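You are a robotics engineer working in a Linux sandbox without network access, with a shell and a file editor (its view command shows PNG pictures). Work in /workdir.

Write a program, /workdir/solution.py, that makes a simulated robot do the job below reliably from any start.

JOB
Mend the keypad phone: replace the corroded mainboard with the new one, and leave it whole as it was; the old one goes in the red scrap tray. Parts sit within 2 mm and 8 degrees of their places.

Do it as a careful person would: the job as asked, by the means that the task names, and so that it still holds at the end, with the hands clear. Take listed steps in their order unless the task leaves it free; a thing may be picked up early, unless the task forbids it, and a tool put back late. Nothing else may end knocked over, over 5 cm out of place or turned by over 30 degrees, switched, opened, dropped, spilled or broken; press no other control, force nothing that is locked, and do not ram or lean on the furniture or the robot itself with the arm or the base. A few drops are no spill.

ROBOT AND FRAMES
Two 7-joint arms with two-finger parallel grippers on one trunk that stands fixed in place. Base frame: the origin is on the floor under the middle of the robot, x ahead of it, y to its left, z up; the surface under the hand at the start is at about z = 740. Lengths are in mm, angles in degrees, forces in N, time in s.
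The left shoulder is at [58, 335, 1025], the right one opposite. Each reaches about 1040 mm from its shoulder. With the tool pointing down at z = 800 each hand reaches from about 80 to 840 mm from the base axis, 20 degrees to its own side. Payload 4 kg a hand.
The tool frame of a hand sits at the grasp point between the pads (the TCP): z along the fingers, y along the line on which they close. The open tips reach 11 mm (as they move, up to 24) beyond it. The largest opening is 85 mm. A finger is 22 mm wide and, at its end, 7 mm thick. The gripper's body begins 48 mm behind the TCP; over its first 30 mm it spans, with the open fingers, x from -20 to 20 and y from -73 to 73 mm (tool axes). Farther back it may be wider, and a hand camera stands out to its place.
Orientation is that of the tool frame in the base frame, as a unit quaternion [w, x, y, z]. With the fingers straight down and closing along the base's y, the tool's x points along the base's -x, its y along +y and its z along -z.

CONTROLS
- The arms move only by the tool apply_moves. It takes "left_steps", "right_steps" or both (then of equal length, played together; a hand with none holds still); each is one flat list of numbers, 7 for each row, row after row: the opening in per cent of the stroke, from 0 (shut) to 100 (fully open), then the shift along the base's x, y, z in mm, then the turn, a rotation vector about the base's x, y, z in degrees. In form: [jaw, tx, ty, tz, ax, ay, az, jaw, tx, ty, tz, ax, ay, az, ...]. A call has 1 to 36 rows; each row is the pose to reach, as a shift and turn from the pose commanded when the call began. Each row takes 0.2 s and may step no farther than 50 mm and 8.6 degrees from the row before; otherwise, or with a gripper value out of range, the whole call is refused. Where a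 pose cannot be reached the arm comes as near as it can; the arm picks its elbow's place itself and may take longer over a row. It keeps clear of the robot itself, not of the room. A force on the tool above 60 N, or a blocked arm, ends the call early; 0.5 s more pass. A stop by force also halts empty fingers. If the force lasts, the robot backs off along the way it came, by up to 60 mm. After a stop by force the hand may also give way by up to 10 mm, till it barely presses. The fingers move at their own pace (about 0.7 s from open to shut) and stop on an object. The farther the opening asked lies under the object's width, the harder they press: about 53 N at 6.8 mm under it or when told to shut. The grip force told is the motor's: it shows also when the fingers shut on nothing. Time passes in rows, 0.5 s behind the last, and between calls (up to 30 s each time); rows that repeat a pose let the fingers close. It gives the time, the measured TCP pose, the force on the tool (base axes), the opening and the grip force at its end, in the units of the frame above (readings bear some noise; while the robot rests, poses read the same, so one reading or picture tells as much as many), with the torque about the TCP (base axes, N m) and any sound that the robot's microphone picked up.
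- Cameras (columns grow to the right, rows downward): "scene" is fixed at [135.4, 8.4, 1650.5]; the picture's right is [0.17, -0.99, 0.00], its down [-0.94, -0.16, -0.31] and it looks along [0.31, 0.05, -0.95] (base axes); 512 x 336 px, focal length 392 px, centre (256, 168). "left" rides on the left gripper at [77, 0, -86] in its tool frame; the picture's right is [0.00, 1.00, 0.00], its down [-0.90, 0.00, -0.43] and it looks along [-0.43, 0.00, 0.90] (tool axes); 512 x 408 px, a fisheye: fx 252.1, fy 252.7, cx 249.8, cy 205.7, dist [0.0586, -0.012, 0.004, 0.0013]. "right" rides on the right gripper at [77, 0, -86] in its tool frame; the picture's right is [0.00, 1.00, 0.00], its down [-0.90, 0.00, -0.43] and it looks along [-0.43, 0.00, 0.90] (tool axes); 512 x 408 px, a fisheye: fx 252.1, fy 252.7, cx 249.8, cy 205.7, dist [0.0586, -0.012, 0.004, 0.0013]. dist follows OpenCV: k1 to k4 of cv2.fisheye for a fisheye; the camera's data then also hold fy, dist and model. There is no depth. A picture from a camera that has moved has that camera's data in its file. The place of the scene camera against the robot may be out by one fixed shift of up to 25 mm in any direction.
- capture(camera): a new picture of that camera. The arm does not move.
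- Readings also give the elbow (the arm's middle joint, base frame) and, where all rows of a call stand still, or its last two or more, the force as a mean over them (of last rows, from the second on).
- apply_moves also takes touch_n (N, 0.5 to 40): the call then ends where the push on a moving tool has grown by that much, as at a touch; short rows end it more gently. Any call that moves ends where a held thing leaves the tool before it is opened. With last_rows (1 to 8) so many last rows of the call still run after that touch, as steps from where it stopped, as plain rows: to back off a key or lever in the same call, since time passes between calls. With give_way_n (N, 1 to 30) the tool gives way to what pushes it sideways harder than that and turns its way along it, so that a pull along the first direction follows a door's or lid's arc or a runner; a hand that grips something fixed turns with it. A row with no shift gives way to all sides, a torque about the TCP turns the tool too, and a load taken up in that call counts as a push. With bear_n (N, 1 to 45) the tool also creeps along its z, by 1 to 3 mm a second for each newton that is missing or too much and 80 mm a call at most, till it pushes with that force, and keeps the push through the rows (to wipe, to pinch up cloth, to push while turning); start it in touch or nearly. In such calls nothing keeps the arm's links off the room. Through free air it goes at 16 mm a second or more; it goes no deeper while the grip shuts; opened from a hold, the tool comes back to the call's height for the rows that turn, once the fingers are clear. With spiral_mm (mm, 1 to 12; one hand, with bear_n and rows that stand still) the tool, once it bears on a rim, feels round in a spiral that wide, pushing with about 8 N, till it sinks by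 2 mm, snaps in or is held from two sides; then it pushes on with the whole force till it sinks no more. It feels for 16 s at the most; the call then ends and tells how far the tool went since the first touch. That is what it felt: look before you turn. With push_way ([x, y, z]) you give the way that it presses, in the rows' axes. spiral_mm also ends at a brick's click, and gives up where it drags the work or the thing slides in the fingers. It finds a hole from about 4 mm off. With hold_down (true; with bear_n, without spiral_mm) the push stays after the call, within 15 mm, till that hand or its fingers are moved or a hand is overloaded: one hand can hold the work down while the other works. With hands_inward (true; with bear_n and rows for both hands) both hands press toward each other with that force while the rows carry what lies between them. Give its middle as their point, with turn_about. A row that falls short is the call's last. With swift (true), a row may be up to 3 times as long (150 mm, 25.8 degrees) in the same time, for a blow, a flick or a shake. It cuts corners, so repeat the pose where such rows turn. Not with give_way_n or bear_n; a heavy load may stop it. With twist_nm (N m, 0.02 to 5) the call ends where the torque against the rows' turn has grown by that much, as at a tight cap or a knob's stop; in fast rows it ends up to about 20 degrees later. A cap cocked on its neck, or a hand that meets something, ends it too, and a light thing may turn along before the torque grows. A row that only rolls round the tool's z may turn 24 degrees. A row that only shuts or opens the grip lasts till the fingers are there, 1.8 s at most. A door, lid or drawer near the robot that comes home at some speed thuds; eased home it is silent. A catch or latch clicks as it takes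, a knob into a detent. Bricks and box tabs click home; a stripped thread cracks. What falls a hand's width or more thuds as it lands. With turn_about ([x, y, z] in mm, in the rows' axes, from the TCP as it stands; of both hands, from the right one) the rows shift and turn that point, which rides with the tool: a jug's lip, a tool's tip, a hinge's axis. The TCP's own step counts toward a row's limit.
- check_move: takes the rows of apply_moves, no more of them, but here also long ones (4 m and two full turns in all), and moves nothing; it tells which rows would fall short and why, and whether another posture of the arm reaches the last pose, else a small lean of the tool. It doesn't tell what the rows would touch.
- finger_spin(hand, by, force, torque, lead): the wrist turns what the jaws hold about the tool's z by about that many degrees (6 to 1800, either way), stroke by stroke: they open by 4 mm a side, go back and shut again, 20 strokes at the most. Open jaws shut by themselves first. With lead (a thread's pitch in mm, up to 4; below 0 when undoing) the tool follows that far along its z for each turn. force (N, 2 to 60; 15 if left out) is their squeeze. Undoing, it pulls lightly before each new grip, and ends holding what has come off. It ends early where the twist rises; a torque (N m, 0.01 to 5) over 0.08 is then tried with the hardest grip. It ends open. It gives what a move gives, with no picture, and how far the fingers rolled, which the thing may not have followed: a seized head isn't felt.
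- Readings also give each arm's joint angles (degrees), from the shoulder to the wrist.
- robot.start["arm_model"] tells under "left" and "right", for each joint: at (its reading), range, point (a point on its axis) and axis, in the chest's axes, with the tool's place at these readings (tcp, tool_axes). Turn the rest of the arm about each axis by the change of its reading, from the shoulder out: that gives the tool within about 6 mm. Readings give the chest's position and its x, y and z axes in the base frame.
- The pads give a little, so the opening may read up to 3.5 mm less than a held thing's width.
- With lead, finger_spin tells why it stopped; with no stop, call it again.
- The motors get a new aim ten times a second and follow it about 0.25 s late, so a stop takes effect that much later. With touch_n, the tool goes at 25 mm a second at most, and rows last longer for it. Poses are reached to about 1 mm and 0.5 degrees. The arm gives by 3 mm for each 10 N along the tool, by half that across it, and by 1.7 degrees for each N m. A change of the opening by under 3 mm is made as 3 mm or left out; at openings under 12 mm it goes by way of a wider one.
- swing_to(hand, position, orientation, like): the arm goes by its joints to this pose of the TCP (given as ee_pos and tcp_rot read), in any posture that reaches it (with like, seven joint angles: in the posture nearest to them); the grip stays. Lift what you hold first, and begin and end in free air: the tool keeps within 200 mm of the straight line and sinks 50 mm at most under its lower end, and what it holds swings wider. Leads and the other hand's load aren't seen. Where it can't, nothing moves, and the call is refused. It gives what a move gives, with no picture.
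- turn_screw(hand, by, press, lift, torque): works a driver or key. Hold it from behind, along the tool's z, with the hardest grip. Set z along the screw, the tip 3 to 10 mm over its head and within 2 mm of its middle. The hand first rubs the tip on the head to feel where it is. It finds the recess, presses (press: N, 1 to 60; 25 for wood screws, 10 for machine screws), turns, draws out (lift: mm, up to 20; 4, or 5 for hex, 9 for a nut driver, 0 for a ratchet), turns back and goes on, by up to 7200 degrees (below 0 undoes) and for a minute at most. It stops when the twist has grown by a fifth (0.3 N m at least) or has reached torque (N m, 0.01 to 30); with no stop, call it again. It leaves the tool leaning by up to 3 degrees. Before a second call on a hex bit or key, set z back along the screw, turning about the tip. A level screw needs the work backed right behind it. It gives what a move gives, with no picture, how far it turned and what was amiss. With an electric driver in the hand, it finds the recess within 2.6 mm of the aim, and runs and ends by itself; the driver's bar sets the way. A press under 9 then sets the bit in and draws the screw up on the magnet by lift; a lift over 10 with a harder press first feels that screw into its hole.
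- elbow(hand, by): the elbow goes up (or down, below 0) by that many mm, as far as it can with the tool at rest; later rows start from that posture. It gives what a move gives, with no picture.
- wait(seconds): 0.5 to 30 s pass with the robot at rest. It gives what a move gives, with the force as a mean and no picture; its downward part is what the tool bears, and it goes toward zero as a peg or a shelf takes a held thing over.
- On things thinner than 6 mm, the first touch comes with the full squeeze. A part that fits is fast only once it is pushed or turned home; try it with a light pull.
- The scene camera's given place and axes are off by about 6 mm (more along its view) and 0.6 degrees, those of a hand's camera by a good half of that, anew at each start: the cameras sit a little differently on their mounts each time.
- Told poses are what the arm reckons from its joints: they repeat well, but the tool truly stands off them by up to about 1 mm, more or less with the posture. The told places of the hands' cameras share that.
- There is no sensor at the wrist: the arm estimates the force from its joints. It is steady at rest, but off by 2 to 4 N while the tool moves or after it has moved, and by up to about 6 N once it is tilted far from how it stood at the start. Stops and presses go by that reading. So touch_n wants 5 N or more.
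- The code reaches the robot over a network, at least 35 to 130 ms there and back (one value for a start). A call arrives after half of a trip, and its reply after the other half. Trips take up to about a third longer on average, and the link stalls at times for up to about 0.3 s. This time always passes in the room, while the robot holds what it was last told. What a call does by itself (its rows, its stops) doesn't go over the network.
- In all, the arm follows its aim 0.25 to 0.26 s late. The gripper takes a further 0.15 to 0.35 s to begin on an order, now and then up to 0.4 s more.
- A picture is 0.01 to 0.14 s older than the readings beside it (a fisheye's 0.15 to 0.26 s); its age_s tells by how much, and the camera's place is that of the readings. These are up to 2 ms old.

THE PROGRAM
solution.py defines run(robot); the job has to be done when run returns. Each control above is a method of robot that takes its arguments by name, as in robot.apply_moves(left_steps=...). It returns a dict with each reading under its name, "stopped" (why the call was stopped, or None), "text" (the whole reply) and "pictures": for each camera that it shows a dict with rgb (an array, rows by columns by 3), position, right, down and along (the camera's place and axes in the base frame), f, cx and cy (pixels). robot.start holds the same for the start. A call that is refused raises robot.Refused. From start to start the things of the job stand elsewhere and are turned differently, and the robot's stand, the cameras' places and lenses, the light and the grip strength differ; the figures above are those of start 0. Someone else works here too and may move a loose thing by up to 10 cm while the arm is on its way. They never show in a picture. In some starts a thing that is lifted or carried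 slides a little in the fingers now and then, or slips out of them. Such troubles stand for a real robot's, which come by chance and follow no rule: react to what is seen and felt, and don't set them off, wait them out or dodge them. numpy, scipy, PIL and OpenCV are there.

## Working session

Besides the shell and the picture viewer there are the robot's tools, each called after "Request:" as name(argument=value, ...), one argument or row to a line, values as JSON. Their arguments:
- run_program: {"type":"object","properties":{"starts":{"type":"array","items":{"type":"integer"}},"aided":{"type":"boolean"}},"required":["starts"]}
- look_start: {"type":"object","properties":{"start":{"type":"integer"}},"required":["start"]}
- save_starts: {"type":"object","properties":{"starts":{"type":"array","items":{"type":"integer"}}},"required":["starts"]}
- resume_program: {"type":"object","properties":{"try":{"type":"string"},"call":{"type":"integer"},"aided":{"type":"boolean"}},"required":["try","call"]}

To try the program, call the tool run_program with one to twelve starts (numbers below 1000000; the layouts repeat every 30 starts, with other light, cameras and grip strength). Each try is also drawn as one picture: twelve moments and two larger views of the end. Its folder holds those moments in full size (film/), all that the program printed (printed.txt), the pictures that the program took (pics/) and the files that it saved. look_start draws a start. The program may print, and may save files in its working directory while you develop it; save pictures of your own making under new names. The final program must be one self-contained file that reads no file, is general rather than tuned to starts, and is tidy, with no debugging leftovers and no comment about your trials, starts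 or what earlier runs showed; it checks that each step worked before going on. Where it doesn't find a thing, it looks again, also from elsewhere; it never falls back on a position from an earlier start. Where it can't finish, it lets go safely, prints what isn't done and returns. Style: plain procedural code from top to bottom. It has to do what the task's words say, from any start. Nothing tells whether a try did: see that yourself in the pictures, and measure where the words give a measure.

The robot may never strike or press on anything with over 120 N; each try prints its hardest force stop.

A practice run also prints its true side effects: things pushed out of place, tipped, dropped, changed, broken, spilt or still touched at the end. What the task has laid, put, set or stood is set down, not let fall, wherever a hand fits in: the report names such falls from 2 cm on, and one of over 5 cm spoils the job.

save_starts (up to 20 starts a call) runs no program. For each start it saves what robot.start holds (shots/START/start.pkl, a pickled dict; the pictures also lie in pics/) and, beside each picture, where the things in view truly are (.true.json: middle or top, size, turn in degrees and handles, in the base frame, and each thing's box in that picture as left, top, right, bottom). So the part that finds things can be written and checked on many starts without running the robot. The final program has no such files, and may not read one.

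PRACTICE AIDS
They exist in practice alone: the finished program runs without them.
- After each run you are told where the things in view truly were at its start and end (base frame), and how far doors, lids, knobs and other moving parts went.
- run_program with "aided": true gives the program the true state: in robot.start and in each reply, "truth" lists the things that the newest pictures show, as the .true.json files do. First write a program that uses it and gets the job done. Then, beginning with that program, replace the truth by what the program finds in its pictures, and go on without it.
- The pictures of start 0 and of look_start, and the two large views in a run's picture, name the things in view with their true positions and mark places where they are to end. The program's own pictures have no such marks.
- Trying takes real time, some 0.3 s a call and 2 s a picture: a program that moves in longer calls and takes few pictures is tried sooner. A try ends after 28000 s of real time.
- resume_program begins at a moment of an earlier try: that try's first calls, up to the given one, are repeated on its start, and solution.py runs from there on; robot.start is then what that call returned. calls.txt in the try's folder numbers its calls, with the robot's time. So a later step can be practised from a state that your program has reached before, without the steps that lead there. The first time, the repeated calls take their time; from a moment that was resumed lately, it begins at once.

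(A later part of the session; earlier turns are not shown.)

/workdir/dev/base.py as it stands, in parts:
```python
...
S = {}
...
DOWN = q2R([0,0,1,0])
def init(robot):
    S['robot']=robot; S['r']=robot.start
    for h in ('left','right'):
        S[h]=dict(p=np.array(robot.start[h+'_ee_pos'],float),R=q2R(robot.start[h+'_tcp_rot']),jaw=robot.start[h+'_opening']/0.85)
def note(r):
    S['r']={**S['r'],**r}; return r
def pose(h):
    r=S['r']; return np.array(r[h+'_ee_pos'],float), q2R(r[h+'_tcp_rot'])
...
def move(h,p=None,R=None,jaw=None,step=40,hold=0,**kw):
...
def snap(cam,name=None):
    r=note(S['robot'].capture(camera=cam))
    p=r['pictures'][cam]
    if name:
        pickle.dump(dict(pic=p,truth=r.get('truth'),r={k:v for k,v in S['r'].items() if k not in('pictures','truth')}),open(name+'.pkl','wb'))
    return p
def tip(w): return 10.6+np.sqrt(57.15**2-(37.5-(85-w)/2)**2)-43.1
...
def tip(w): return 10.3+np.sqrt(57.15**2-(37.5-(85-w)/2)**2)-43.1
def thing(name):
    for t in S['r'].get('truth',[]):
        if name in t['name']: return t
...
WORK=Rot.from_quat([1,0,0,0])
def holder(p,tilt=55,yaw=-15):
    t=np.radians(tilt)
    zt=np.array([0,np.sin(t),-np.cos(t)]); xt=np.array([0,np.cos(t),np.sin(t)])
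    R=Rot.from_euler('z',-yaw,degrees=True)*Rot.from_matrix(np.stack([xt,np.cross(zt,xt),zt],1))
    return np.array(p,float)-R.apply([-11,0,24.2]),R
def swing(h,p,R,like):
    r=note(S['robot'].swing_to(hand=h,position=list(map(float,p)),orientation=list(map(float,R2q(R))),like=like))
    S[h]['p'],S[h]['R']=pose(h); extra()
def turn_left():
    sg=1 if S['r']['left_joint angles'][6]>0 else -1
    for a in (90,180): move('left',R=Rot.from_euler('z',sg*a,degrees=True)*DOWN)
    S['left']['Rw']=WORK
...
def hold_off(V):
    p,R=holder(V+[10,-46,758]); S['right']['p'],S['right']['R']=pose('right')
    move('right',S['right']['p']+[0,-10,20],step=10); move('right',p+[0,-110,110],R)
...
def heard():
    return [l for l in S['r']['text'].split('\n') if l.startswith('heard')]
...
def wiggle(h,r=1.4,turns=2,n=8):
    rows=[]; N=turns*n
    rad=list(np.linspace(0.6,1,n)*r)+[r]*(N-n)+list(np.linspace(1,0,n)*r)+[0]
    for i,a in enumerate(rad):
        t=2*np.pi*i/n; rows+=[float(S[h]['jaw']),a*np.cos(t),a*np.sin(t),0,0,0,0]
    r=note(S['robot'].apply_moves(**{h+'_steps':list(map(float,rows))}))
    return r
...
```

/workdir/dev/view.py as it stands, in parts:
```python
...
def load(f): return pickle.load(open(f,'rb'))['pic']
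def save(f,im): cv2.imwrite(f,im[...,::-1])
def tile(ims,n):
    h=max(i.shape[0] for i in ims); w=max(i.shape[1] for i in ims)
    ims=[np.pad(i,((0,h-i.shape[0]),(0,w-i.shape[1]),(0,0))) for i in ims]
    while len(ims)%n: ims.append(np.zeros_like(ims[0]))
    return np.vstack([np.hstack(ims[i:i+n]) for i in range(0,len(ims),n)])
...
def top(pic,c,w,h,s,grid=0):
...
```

```bash
cd /workdir; python3 -c "
import sys; sys.path.insert(0,'dev')
from view import *
N='new_look new_hover new_held new_over new_done cam_look cam_hover cam_held lid_hover'.split()
ims=[load(f'runs/020_start7/{n}.pkl')['rgb'] for n in N]
for n in N:
    d=pickle.load(open(f'runs/020_start7/{n}.pkl','rb')); print(n,d['r']['time_s'],d['r']['left_ee_pos'],[t['centre'] for t in d['truth'] if 'small' in t['name']])
save('/tmp/a.png',tile(ims,3))
"; ls -la --time-style=full-iso runs/020_start7 | cut -c30-100 | head -40
```

```text
new_look 697.9 [439.4, -99.8, 849.8] [[400.0, 127.0, 750.0]]
new_hover 699.3 [484.8, -99.9, 795.5] [[400.0, 127.0, 750.0]]
new_held 705.4 [484.5, -99.6, 813.8] [[400.0, 127.0, 750.0]]
new_over 707.2 [429.5, 15.6, 809.8] [[400.0, 127.0, 750.0]]
new_done 755.8 [383.4, 16.0, 849.9] [[400.0, 127.0, 750.0]]
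cam_look 758.9 [354.7, 126.8, 850.0] [[400.0, 127.0, 750.0]]
cam_hover 760.3 [400.0, 127.4, 792.5] [[325.0, 71.0, 750.0]]
cam_held 766.3 [399.4, 127.3, 811.5] [[323.0, 70.0, 750.0]]
lid_hover 888.1 [439.0, 126.5, 791.3] [[323.0, 70.0, 750.0]]

4096 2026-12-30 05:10:14.334529625 +0000 .
4096 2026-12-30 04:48:41.902587667 +0000 ..
6364 1970-01-01 00:00:00.000000000 +0000 calls.txt
2280 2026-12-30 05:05:46.817808169 +0000 cam_done.pkl
2280 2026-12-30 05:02:47.761347052 +0000 cam_held.pkl
2280 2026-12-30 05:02:42.841019418 +0000 cam_hover.pkl
2280 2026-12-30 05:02:40.546796957 +0000 cam_look.pkl
2280 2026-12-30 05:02:49.815579783 +0000 cam_over.pkl
4096 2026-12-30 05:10:14.310529626 +0000 film
4363 1970-01-01 00:00:00.000000000 +0000 film.png
2280 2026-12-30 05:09:45.881570550 +0000 lid_done.pkl
2280 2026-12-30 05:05:59.086030538 +0000 lid_held.pkl
2280 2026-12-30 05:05:52.484735837 +0000 lid_hover.pkl
2280 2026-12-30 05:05:50.810666119 +0000 lid_look.pkl
2280 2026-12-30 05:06:01.817712208 +0000 lid_over.pkl
2280 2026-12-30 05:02:37.108619753 +0000 new_done.pkl
2280 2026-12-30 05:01:20.364221145 +0000 new_held.pkl
2280 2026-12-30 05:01:11.907706450 +0000 new_hover.pkl
2280 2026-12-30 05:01:10.169763961 +0000 new_look.pkl
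2280 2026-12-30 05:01:23.426553468 +0000 new_over.pkl
2146 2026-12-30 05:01:06.313784609 +0000 old_done.pkl
2115 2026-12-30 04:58:16.107073142 +0000 old_over.pkl
2115 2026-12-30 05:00:53.261345978 +0000 old_over2.pkl
4096 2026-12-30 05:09:45.863794867 +0000 pics
3669 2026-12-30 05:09:45.881570550 +0000 printed.txt
3728 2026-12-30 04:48:41.912231682 +0000 solution.py
2115 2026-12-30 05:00:56.564791498 +0000 tray_over.pkl
```

View /tmp/a.png

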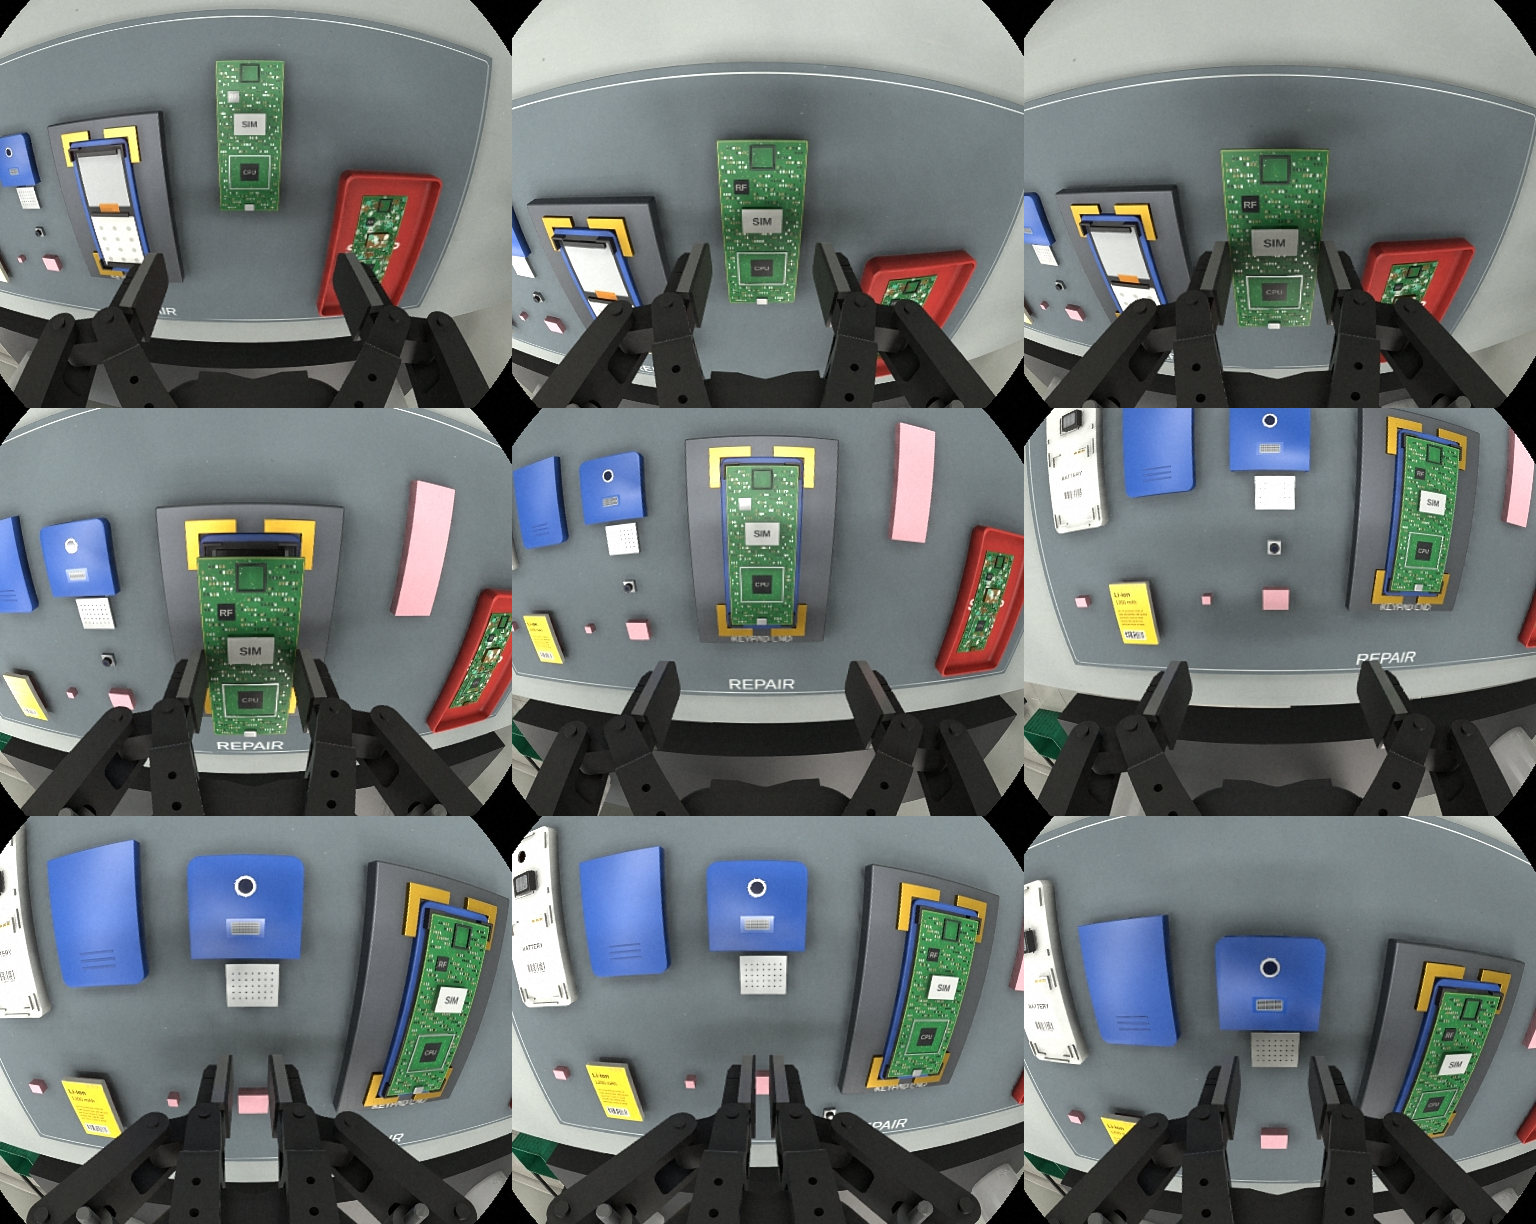

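```bash
cd /workdir; cat dev/kin.py | head -50; python3 -c "
import pickle,json,glob,numpy as np
s=pickle.load(open('shots/0/start.pkl','rb'))
print(s['arm_model']['left'])
for i in range(30):
    f=glob.glob(f'shots/{i}/**/*scene*.true.json',recursive=True)[0]
    T=json.load(open(f)); T=T['things'] if isinstance(T,dict) and 'things' in T else T
    v=[t for t in T if 'vice' in t['name']][0]; l=[t for t in T if 'leaf' in t['name']]
    print(i,v['centre'][:2],[(np.array(t['centre'][:2])-v['centre'][:2]).tolist()+[t['yaw']] for t in l],end=' | ')
"
```

```text
import numpy as np, pickle
from scipy.spatial.transform import Rotation as Rot
from scipy.optimize import least_squares
def fk(m,q,chest=np.array([0,0,1024.8])):
    R=Rot.identity(); t=np.zeros(3); pts=[]
    for a,p,ax,qi in zip(m['at'],m['point'],m['axis'],q):
        p=np.array(p); pts.append(R.apply(p)+t+chest)
        r=Rot.from_rotvec(np.array(ax)*np.radians(qi-a)); t=t+R.apply(p-r.apply(p)); R=R*r
    return R.apply(m['tcp'])+t+chest, R*Rot.from_matrix(np.array(m['tool_axes']).T), np.array(pts)
def ik(m,p,R,q0,j3=0):
    def f(q):
        a,b,_=fk(m,q); return np.r_[a-p,(b*R.inv()).as_rotvec()*300,(q[2]-j3)*1]
    s=least_squares(f,q0); return s.x,s.cost
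def holder(p,tilt,yaw):
    t=np.radians(tilt)
    zt=np.array([0,np.sin(t),-np.cos(t)]); xt=np.array([0,np.cos(t),np.sin(t)])
    R=Rot.from_euler('z',-yaw,degrees=True)*Rot.from_matrix(np.stack([xt,np.cross(zt,xt),zt],1))
    return np.array(p)-R.apply([-11,0,24.2]),R
DOWN=Rot.from_quat([0,1,0,0])
{'at': [-21.79, 23.67, -50.09, 80.41, 18.02, 84.2, 152.3], 'range': [[-175.0, 175.0], [-126.0, 126.0], [-175.0, 175.0], [2.0, 145.0], [-175.0, 175.0], [-117.0, 117.0], [-175.0, 175.0]], 'point': [[60.0, 330.0, -128.4], [58.0, 335.0, 0.0], [134.1, 372.3, 192.7], [209.8, 398.1, 387.3], [390.8, 296.3, 368.2], [484.0, 247.2, 357.4], [483.9, 247.0, 190.0]], 'axis': [[0.0, 0.0, -1.0], [-0.3712, 0.9286, 0.0], [0.3727, 0.149, 0.9159], [0.4142, 0.8565, -0.3079], [0.8809, -0.4624, -0.1014], [0.4648, 0.8854, -0.0001], [-0.0004, 0.0001, -1.0]], 'slides': [False, False, False, False, False, False, False], 'tcp': [483.8, 247.0, 47.9], 'tool_axes': [[-1.0, -0.0001, 0.0004], [-0.0001, 1.0, 0.0001], [-0.0004, 0.0001, -1.0]]}
0 [430.0, 115.0] [[292.0, -38.0, -95.0]] | 1 [380.0, 165.0] [[320.0, -46.0, -95.0]] | 2 [430.0, 165.0] [[295.0, 74.0, -89.0]] | 3 [480.0, 115.0] [[323.0, 18.0, -98.0]] | 4 [380.0, 115.0] [[290.0, -64.0, -85.0]] | 5 [380.0, 115.0] [[273.0, -8.0, -88.0]] | 6 [380.0, 115.0] [[287.0, -70.0, -86.0]] | 7 [430.0, 15.0] [[329.0, 13.0, -80.0]] | 8 [380.0, 115.0] [[275.0, -14.0, -89.0]] | 9 [380.0, 65.0] [[304.0, 8.0, -100.0]] | 10 [380.0, 115.0] [[327.0, -11.0, -88.0]] | 11 [380.0, 115.0] [[319.0, -11.0, -88.0]] | 12 [380.0, 115.0] [[316.0, 46.0, -87.0]] | 13 [430.0, 165.0] [[298.0, 12.0, -96.0]] | 14 [380.0, 115.0] [[306.0, -60.0, -97.0]] | 15 [430.0, 165.0] [[315.0, 62.0, -88.0]] | 16 [480.0, 65.0] [[303.0, -50.0, -86.0]] | 17 [380.0, 115.0] [[293.0, -31.0, -86.0]] | 18 [380.0,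 115.0] [[276.0, 12.0, -92.0]] | 19 [430.0, 165.0] [[293.0, 33.0, -97.0]] | 20 [430.0, 65.0] [[317.0, -52.0, -97.0]] | 21 [380.0, 65.0] [[315.0, -39.0, -78.0]] | 22 [480.0, 165.0] [[302.0, 101.0, -88.0]] | 23 [380.0, 115.0] [[310.0, -32.0, -94.0]] | 24 [380.0, 65.0] [[293.0, -81.0, -91.0]] | 25 [480.0, 165.0] [[281.0, 3.0, -86.0]] | 26 [480.0, 165.0] [[285.0, 75.0, -86.0]] | 27 [380.0, 115.0] [[298.0, 126.0, -97.0]] | 28 [380.0, 115.0] [[302.0, 94.0, -85.0]] | 29 [480.0, 165.0] [[309.0, 98.0, -87.0]] | 
```

```bash
cd /workdir; cat >> dev/base.py <<'E'
def hold_on(V,dx,n=15):
    p,R=holder(V+[dx,-46,758],yaw=-15 if dx>0 else 0)
    move('right',p+[0,-35,25],R,jaw=0); move('right',p+[0,0,3],R,step=15,hold=1)
    r=note(S['robot'].apply_moves(right_steps=[0,0,0,0,0,0,0]*8,bear_n=n,push_way=[0,0.15,-1],hold_down=True)); print('hold',r['right_wrist_force'],(pose('right')[0]-p).round(1),'left',r['left_wrist_force'],r['right_elbow'])
def above(h,c,tag,d=135,zmin=815):
    move(h,[c[0]-77,c[1],max(zmin,c[2]+d-86)],WORK,jaw=100,hold=2); snap(h,tag); S[h]['p']=pose(h)[0]
def push(h,p0,n=14):
    f0=S['r'][h+'_wrist_force'][2]; out=''
    for i in range(n):
        move(h,S[h]['p']-[0,0,1.2],hold=1); out+='%.1f/%.0f%s '%(pose(h)[0][2]-p0[2],S['r'][h+'_wrist_force'][2]-f0,heard() or '')
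        if heard(): break
    print('push',out); move(h,p0,hold=1); print('after',(pose(h)[0]-p0).round(1),S['r'][h+'_wrist_force'])
def yank(h,p0):
    f0=S['r'][h+'_wrist_force'][2]; out=''
    for i in range(14):
        move(h,S[h]['p']+[0,0,1.2],hold=1); out+='%.1f/%.0f%s '%(pose(h)[0][2]-p0[2],f0-S['r'][h+'_wrist_force'][2],heard() or '')
        if heard() or pose(h)[0][2]-p0[2]>3: break
    print('pull',out); move(h,p0+[0,0,10],hold=1)
E
cat > dev/e16.py <<'E'
def run(robot):
    init(robot); h='left'
    V=np.array(thing('phone vice')['centre'],float); V[2]=0
    p,R=holder(V+[10,-46,758]); swing('right',p+[0,-130,110],R,[5,40,0,105,-60,68,143])
    turn_left()
    offs=[(0,0),(1.2,0),(-1.2,0),(0,1.2),(2,0)]
    for tag,x,w,zt,foot,dx,park,sq in (('door',-25,54,774.7,773,40,(100,105),8),('cap',37,54,774.7,773,-30,(110,195),8),('bat',-26,36,775.2,773,None,(45,195),4),('ringer',27,18,773.7,773,None,(-5,195),3),('frame',0,54,766,763,40,(55,275),8)):
        above(h,V+[x,0,775],tag+'_seat')
        z=zt+tip(w); move(h,V+[x,0,z+20],jaw=(w+8)/.85,hold=1); snap(h,tag+'_hover'); e=pose(h)[0]-S[h]['p']
        move(h,V+[x,0,z]-.7*e,step=8,hold=1); move(h,jaw=(w-sq)/.85,hold=5); p0=pose(h)[0]; print(tag,(p0-V-[x,0,z]).round(1),S['r']['left_opening'],S['r']['left_grip_force']); snap(h,tag+'_grip')
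        if dx: hold_on(V,dx)
        yank(h,p0)
        if dx: hold_off(V)
        move(h,hold=1); snap(h,tag+'_up')
        for o in offs[:5 if dx else 3]:
            move(h,p0+[o[0],o[1],8],hold=1); move(h,p0+[o[0],o[1],-2],step=1,touch_n=5); print('  ',o,(pose(h)[0]-p0).round(1),heard())
            if heard(): break
            move(h,S[h]['p']+[0,0,6])
        if dx:
            if not heard():
                move(h,p0+[1,0,8],hold=1); move(h,p0+[1,0,-2],step=1,touch_n=5); move(h,S[h]['p']-[0,0,1.2]); wiggle(h); print('wiggled',(pose(h)[0]-p0).round(1),heard()); push(h,p0)
            hold_on(V,dx); yank(h,p0); hold_off(V)
        move(h,p0+[0,0,22],hold=1)
        move(h,V+[park[0],park[1],p0[2]+22]); move(h,V+[park[0],park[1],p0[2]-foot+746+4],hold=2); snap(h,tag+'_carried')
        move(h,S[h]['p']-[0,0,9],step=1,touch_n=5); print('  put',pose(h)[0][2]-(p0[2]-foot+746))
        move(h,jaw=(w+6)/.85,hold=3); move(h,S[h]['p']+[0,0,30],step=15); above(h,V+[park[0],park[1],750],tag+'_mat',zmin=800)
        move(h,S[h]['p']+[0,0,30])
    above(h,V+[0,0,768],'board_seat'); above(h,V+[-24,0,768],'lid_seat'); above(h,V+[47,0,768],'cam_seat')
E
cat dev/base.py dev/e16.py > solution.py
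```

```text
(no output)
```

Request:
run_program(
  starts=[4],
  aided=true,
)

```text
start 4: the program ran to its end; ended at 349 s after 284 calls; force stops 0; side effects: none; picture: runs/021_start4/film.png
truly, at the start (base frame, mm): new mainboard middle [435.0, 0.0, 756.0], turned -90.0 degrees; front shell middle [380.0, 115.0, 763.0], turned -90.0 degrees; mid frame middle [380.0, 115.0, 769.0], turned -90.0 degrees; battery cover middle [355.0, 115.0, 777.0], turned -90.0 degrees; camera cover middle [417.0, 115.0, 777.0], turned -90.0 degrees; red scrap tray top [335.0, -120.0, 750.0], turned -90.0 degrees; keypad phone leaflet middle [670.0, 51.0, 873.0], turned -85.0 degrees; scrap tray middle [335.0, -120.0, 755.0], turned -90.0 degrees; phone vice middle [380.0, 115.0, 754.0], turned -90.0 degrees; grey work board middle [380.0, 115.0, 747.0], turned -90.0 degrees
truly, at the end (base frame, mm): new mainboard middle [435.0, 1.0, 756.0], turned -90.0 degrees; shield lid middle [357.0, 117.0, 769.0], turned -90.0 degrees; small camera middle [428.0, 118.0, 771.0], turned -90.0 degrees; slim battery middle [425.0, 310.0, 749.0], turned -90.0 degrees; ringer middle [376.0, 310.0, 749.0], turned -90.0 degrees; front shell middle [381.0, 118.0, 763.0], turned -90.0 degrees; mid frame middle [436.0, 390.0, 752.0], turned -90.0 degrees; battery cover middle [480.0, 220.0, 750.0], turned -90.0 degrees; camera cover middle [492.0, 310.0, 750.0], turned -90.0 degrees; corroded mainboard middle [381.0, 118.0, 768.0], turned -90.0 degrees; red scrap tray top [335.0, -119.0, 750.0], turned -90.0 degrees; phone vice middle [381.0, 118.0, 754.0], turned -90.0 degrees; grey work board middle [380.0, 116.0, 747.0], turned -90.0 degrees; scrap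 tray middle [335.0, -119.0, 755.0], turned -90.0 degrees; keypad phone leaflet middle [670.0, 51.0, 873.0], turned -85.0 degrees
door [-0.1 -0.1  0.8] 54.0 40.9
hold [-3.0, -5.9, 15.0] [ 0.5 -0.3 -1.3] left [-0.5, -0.7, -0.7] [415.0, -283.0, 1246.1]
pull -0.5/2 -0.4/8 -0.6/11 5.0/0['heard: pop'] 
   (0, 0) [-0.1 -0.2  1.1] []
   (1.2, 0) [1.6 0.3 6.6] []
   (-1.2, 0) [-0.6  0.3  0.9] []
   (0, 1.2) [-0.4  0.7  0.8] []
   (2, 0) [ 0.9 -0.3  7.4] []
wiggled [0.8 0.4 6.5] []
push 6.0/3 6.0/5 5.8/7 1.4/-0 1.2/2 1.1/5 1.1/7 1.1/10 1.0/12 1.0/14 0.9/17 0.6/21 -0.4/23['heard: snap'] 
after [ 0.2  0.1 -0.3] [2.9, 2.0, 0.2]
hold [-3.5, -11.9, 13.2] [ 0.9 -1.3 -0.9] left [1.7, 2.0, -3.9] [411.8, -281.8, 1250.0]
pull -0.8/3 -0.7/6 -0.7/10 5.3/-4['heard: pop'] 
  put -0.2999999999999545
cap [-0.8  0.6  0.4] 54.0 41.3
hold [-3.5, -8.5, 13.2] [-0.9  1.6 -0.7] left [0.6, 1.7, -2.6] [316.9, -85.1, 1250.0]
pull -0.5/1 -0.5/4 -0.4/10 5.1/-1['heard: pop'] 
   (0, 0) [0.2 0.6 1.1] []
   (1.2, 0) [0.4 0.1 1.1] []
   (-1.2, 0) [-0.1  0.   1. ] []
   (0, 1.2) [-0.2  0.5  1.1] []
   (2, 0) [0.7 0.3 1.1] []
wiggled [ 1.1 -0.1  1. ] []
push 0.9/2 0.9/4 0.8/8 0.7/10 -0.2/12['heard: snap'] 
after [ 0.4  0.3 -0.1] [-1.2, -0.1, -0.1]
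hold [-4.6, -8.3, 13.4] [-0.3  0.  -0.9] left [-1.0, 1.4, -3.1] [320.9, -91.1, 1252.0]
pull -0.6/3 -0.6/6 -0.6/8 -0.6/11 -0.5/13 7.6/-2['heard: pop'] 
  put -0.20000000000004547
bat [0.5 1.1 0.3] 35.9 17.6
pull 0.3/2 1.1/2 3.1/1 
   (0, 0) [0.5 0.  0.1] []
   (1.2, 0) [1.2 0.1 2. ] []
   (-1.2, 0) [-0.5 -0.3  1.1] []
  put 0.5
ringer [-0.6  1.1  0.4] 18.1 17.5
pull 0.5/4 1.9/1 3.3/2 
   (0, 0) [0.1 0.3 0. ] []
   (1.2, 0) [0.6 0.  1.1] []
   (-1.2, 0) [-0.6 -0.2  0.9] []
  put 0.10000000000002274
frame [0.3 1.4 0.2] 54.0 41.1
hold [-3.8, -9.4, 12.9] [ 1.1 -0.4 -0.9] left [0.5, 2.2, 0.6] [359.0, -122.8, 1235.8]
pull -0.5/4 -0.5/6 -0.5/8 -0.5/11 -0.5/13 -0.4/14 8.7/3['heard: pop'] 
   (0, 0) [ 0.5 -0.3  4.1] []
   (1.2, 0) [-0.1  0.4  1.3] []
   (-1.2, 0) [-0.5  0.1  3.1] []
   (0, 1.2) [0.1 0.7 2.8] []
   (2, 0) [2.2 0.3 3.5] []
wiggled [0.5 0.5 1.8] []
push 1.2/1 1.1/2 1.1/4 1.0/9 1.0/11 0.9/14 0.9/16 0.8/18 0.0/20['heard: snap'] 
after [0.1 0.2 0.1] [-0.2, -1.1, 0.3]
hold [-4.4, -10.5, 13.5] [-0.4 -0.6 -1. ] left [0.1, 1.7, -2.9] [360.7, -129.0, 1239.0]
pull -0.4/2 -0.4/5 -0.4/8 -0.4/13 0.0/15 8.1/-3['heard: pop'] 
  put -0.20000000000004547
```

```bash
cd /workdir; head -c 2600 runs/021_start4/printed.txt
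```

```text
door [-0.1 -0.1  0.8] 54.0 40.9
hold [-3.0, -5.9, 15.0] [ 0.5 -0.3 -1.3] left [-0.5, -0.7, -0.7] [415.0, -283.0, 1246.1]
pull -0.5/2 -0.4/8 -0.6/11 5.0/0['heard: pop'] 
   (0, 0) [-0.1 -0.2  1.1] []
   (1.2, 0) [1.6 0.3 6.6] []
   (-1.2, 0) [-0.6  0.3  0.9] []
   (0, 1.2) [-0.4  0.7  0.8] []
   (2, 0) [ 0.9 -0.3  7.4] []
wiggled [0.8 0.4 6.5] []
push 6.0/3 6.0/5 5.8/7 1.4/-0 1.2/2 1.1/5 1.1/7 1.1/10 1.0/12 1.0/14 0.9/17 0.6/21 -0.4/23['heard: snap'] 
after [ 0.2  0.1 -0.3] [2.9, 2.0, 0.2]
hold [-3.5, -11.9, 13.2] [ 0.9 -1.3 -0.9] left [1.7, 2.0, -3.9] [411.8, -281.8, 1250.0]
pull -0.8/3 -0.7/6 -0.7/10 5.3/-4['heard: pop'] 
  put -0.2999999999999545
cap [-0.8  0.6  0.4] 54.0 41.3
hold [-3.5, -8.5, 13.2] [-0.9  1.6 -0.7] left [0.6, 1.7, -2.6] [316.9, -85.1, 1250.0]
pull -0.5/1 -0.5/4 -0.4/10 5.1/-1['heard: pop'] 
   (0, 0) [0.2 0.6 1.1] []
   (1.2, 0) [0.4 0.1 1.1] []
   (-1.2, 0) [-0.1  0.   1. ] []
   (0, 1.2) [-0.2  0.5  1.1] []
   (2, 0) [0.7 0.3 1.1] []
wiggled [ 1.1 -0.1  1. ] []
push 0.9/2 0.9/4 0.8/8 0.7/10 -0.2/12['heard: snap'] 
after [ 0.4  0.3 -0.1] [-1.2, -0.1, -0.1]
hold [-4.6, -8.3, 13.4] [-0.3  0.  -0.9] left [-1.0, 1.4, -3.1] [320.9, -91.1, 1252.0]
pull -0.6/3 -0.6/6 -0.6/8 -0.6/11 -0.5/13 7.6/-2['heard: pop'] 
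  put -0.20000000000004547
bat [0.5 1.1 0.3] 35.9 17.6
pull 0.3/2 1.1/2 3.1/1 
   (0, 0) [0.5 0.  0.1] []
   (1.2, 0) [1.2 0.1 2. ] []
   (-1.2, 0) [-0.5 -0.3  1.1] []
  put 0.5
ringer [-0.6  1.1  0.4] 18.1 17.5
pull 0.5/4 1.9/1 3.3/2 
   (0, 0) [0.1 0.3 0. ] []
   (1.2, 0) [0.6 0.  1.1] []
   (-1.2, 0) [-0.6 -0.2  0.9] []
  put 0.10000000000002274
frame [0.3 1.4 0.2] 54.0 41.1
hold [-3.8, -9.4, 12.9] [ 1.1 -0.4 -0.9] left [0.5, 2.2, 0.6] [359.0, -122.8, 1235.8]
pull -0.5/4 -0.5/6 -0.5/8 -0.5/11 -0.5/13 -0.4/14 8.7/3['heard: pop'] 
   (0, 0) [ 0.5 -0.3  4.1] []
   (1.2, 0) [-0.1  0.4  1.3] []
   (-1.2, 0) [-0.5  0.1  3.1] []
   (0, 1.2) [0.1 0.7 2.8] []
   (2, 0) [2.2 0.3 3.5] []
wiggled [0.5 0.5 1.8] []
push 1.2/1 1.1/2 1.1/4 1.0/9 1.0/11 0.9/14 0.9/16 0.8/18 0.0/20['heard: snap'] 
after [0.1 0.2 0.1] [-0.2, -1.1, 0.3]
hold [-4.4, -10.5, 13.5] [-0.4 -0.6 -1. ] left [0.1, 1.7, -2.9] [360.7, -129.0, 1239.0]
pull -0.4/2 -0.4/5 -0.4/8 -0.4/13 0.0/15 8.1/-3['heard: pop'] 
  put -0.20000000000004547
```

```bash
cd /workdir; python3 -c "
import sys; sys.path.insert(0,'dev')
from view import *
D='runs/021_start4/'
ims=[]
for n,c,w,h,s in (('door_mat',(480,220,754),76,96,5),('cap_mat',(492,310,754),76,96,5),('bat_mat',(425,310,752),76,96,5),('frame_mat',(436,390,758),110,140,3.45),('ringer_mat',(376,310,751.5),30,38,12.6),('lid_seat',(357,117,770.6),50,63,7.6),('cam_seat',(428,118,770.7),30,38,12.6),('ringer_seat',(408,117,778.5),38,48,10)):
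    ims.append(top(load(D+n+'.pkl'),c,w,h,s,grid=10))
save('/tmp/a.png',tile(ims,4))
ims=[load(D+n+'.pkl')['rgb'] for n in 'door_seat cap_seat bat_seat ringer_seat frame_seat board_seat frame_mat ringer_carried frame_up'.split()]
save('/tmp/b.png',tile(ims,3))
"
```

```text
(no output)
```

View /tmp/a.png

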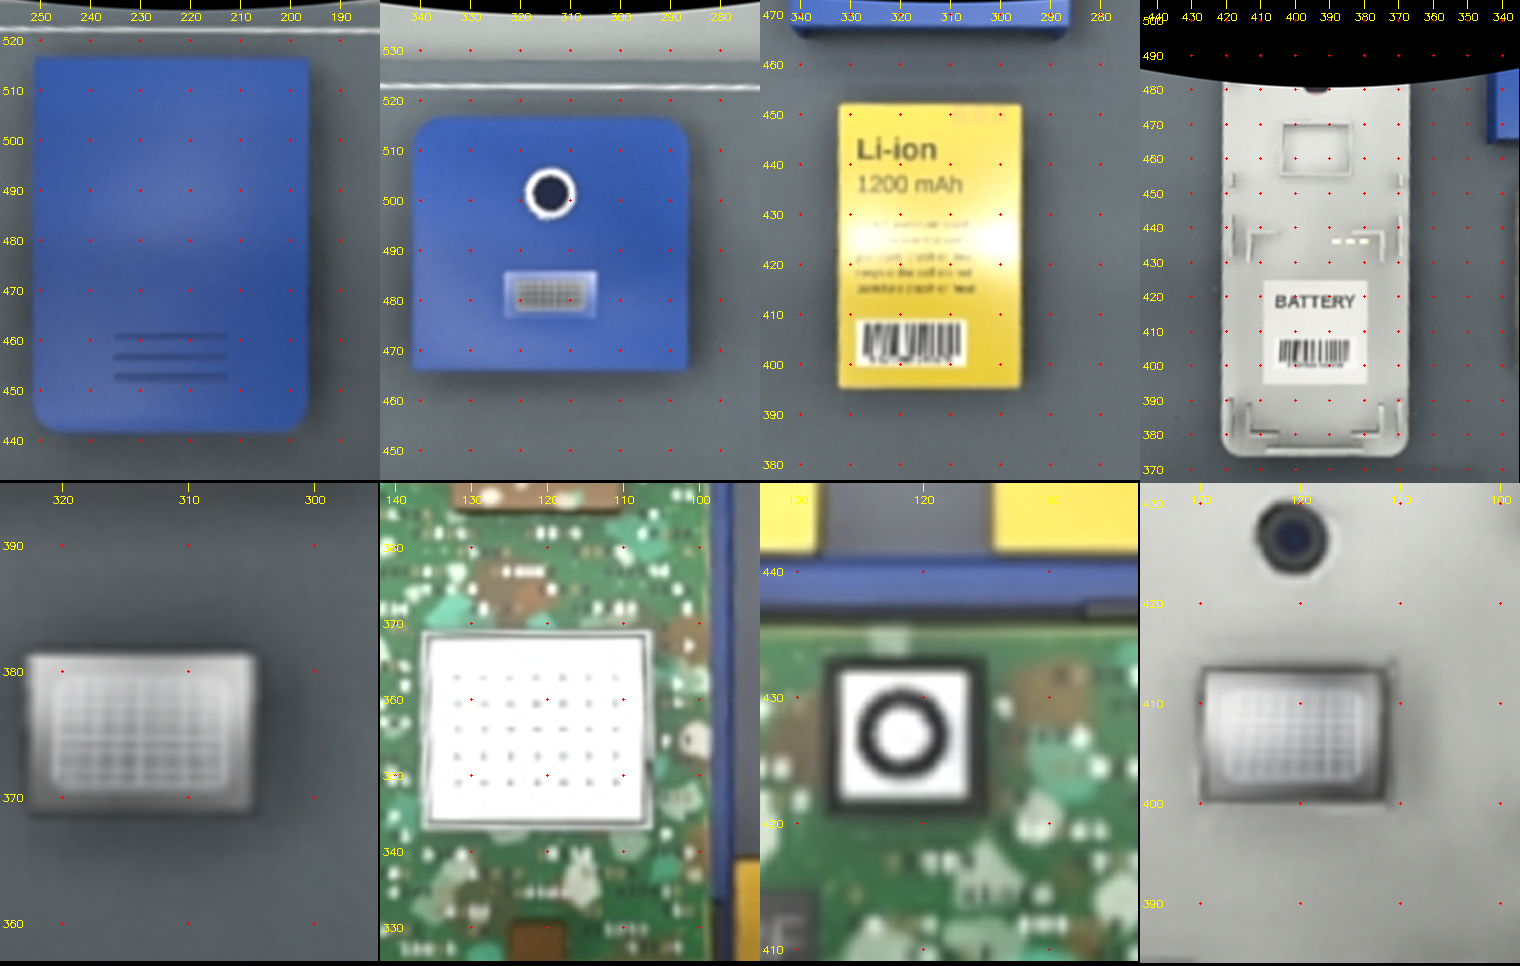

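View /tmp/b.png

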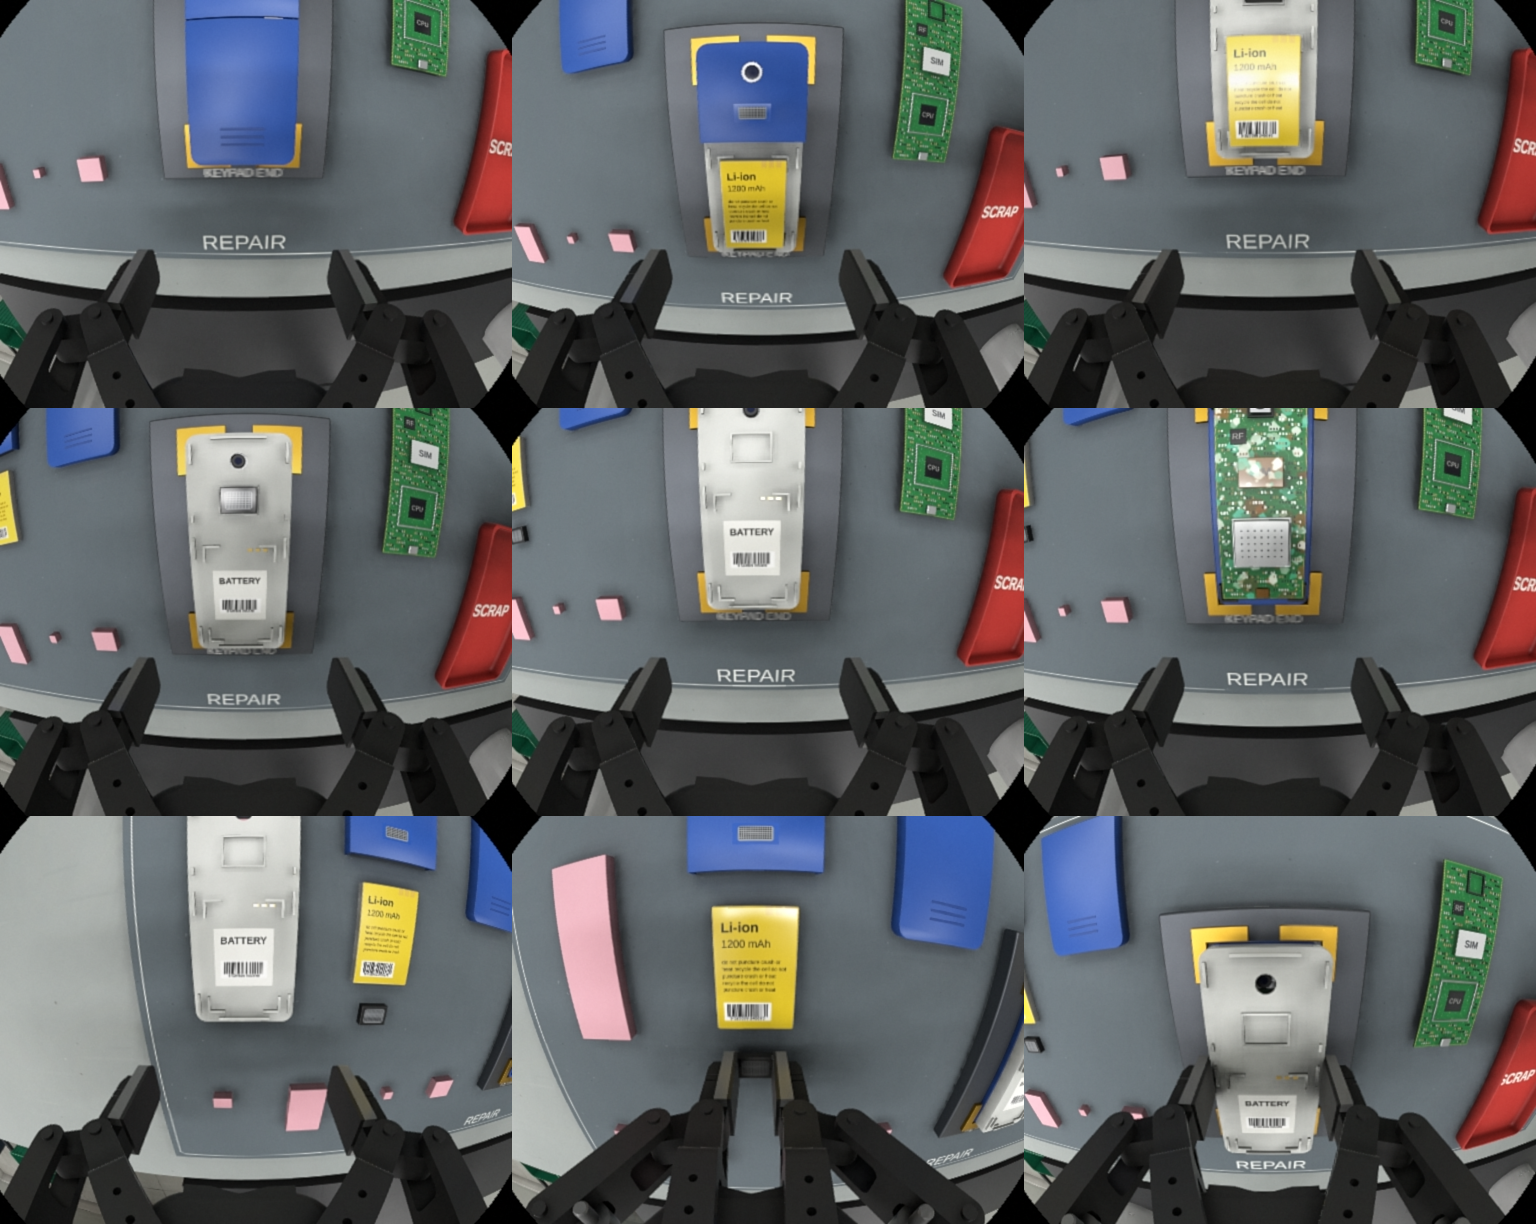

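```bash
cd /workdir; cat > dev/e17.py <<'E'
def run(robot):
    init(robot); h='left'
    V=np.array(thing('phone vice')['centre'],float); V[2]=0
    swing('right',[V[0]+20,V[1]-430,1000],DOWN,[0,15,0,98,0,68,172]); print('elbow',S['r']['right_elbow'][1]-V[1],S['r']['stopped'])
    move(h,V+[0,0,890])
    sg=1 if S['r']['left_joint angles'][6]>0 else -1
    for k,a in enumerate((0,90,180)):
        move(h,R=Rot.from_euler('z',sg*a,degrees=True)*DOWN,hold=2); snap(h,f'cal{k}')
    S['left']['Rw']=WORK
    move(h,V+[-30,0,835],hold=2); snap(h,'cal3')
    move(h,V+[-55,0,960],hold=2); snap(h,'cal4')
    def rel():
        t=thing('new main'); return (np.array(t['centre'])-pose(h)[0]).round(0).tolist(),t['yaw'],t['tilt'],S['r']['left_opening']
    for k in range(3):
        move(h,V+[18,-115,830],hold=2,jaw=100); snap(h,f'look{k}'); x,y,_=thing('new main')['centre']
        move(h,[x,y,795],jaw=54/.85,hold=2); snap(h); t=thing('new main')
        if abs(t['centre'][0]-x)+abs(t['centre'][1]-y)>3: print('MOVED',t['centre']-V,t['yaw'],t['tilt'],t['foot_top_z']); snap(h,'moved'); move(h,S[h]['p']+[0,0,60]); return
        z=752.2+tip(46); move(h,[x,y,z],step=8,hold=1); move(h,jaw=42/.85,hold=5); snap(h,f'grip{k}'); out=[rel()]
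        for j,d in enumerate(([0,0,30],[-60,110,35],[0,0,8])):
            r=move(h,np.array([x,y,z])+d,hold=2); snap(h,f'held{k}_{j}'); out.append(rel())
            if r['stopped'] or heard(): print('STOP',r['stopped'],heard())
        if max(np.abs(np.array(o[0])-out[0][0]).max() for o in out)>1 or any(o[2] for o in out): print(k,out)
        if S['r']['left_opening']<44: move(h,S[h]['p']+[0,0,60]); return
        move(h,[x,y,z-3],step=1,touch_n=5); move(h,jaw=54/.85,hold=3); move(h,S[h]['p']+[0,0,40])
E
cat dev/base.py dev/e17.py > solution.py
```

```text
(no output)
```

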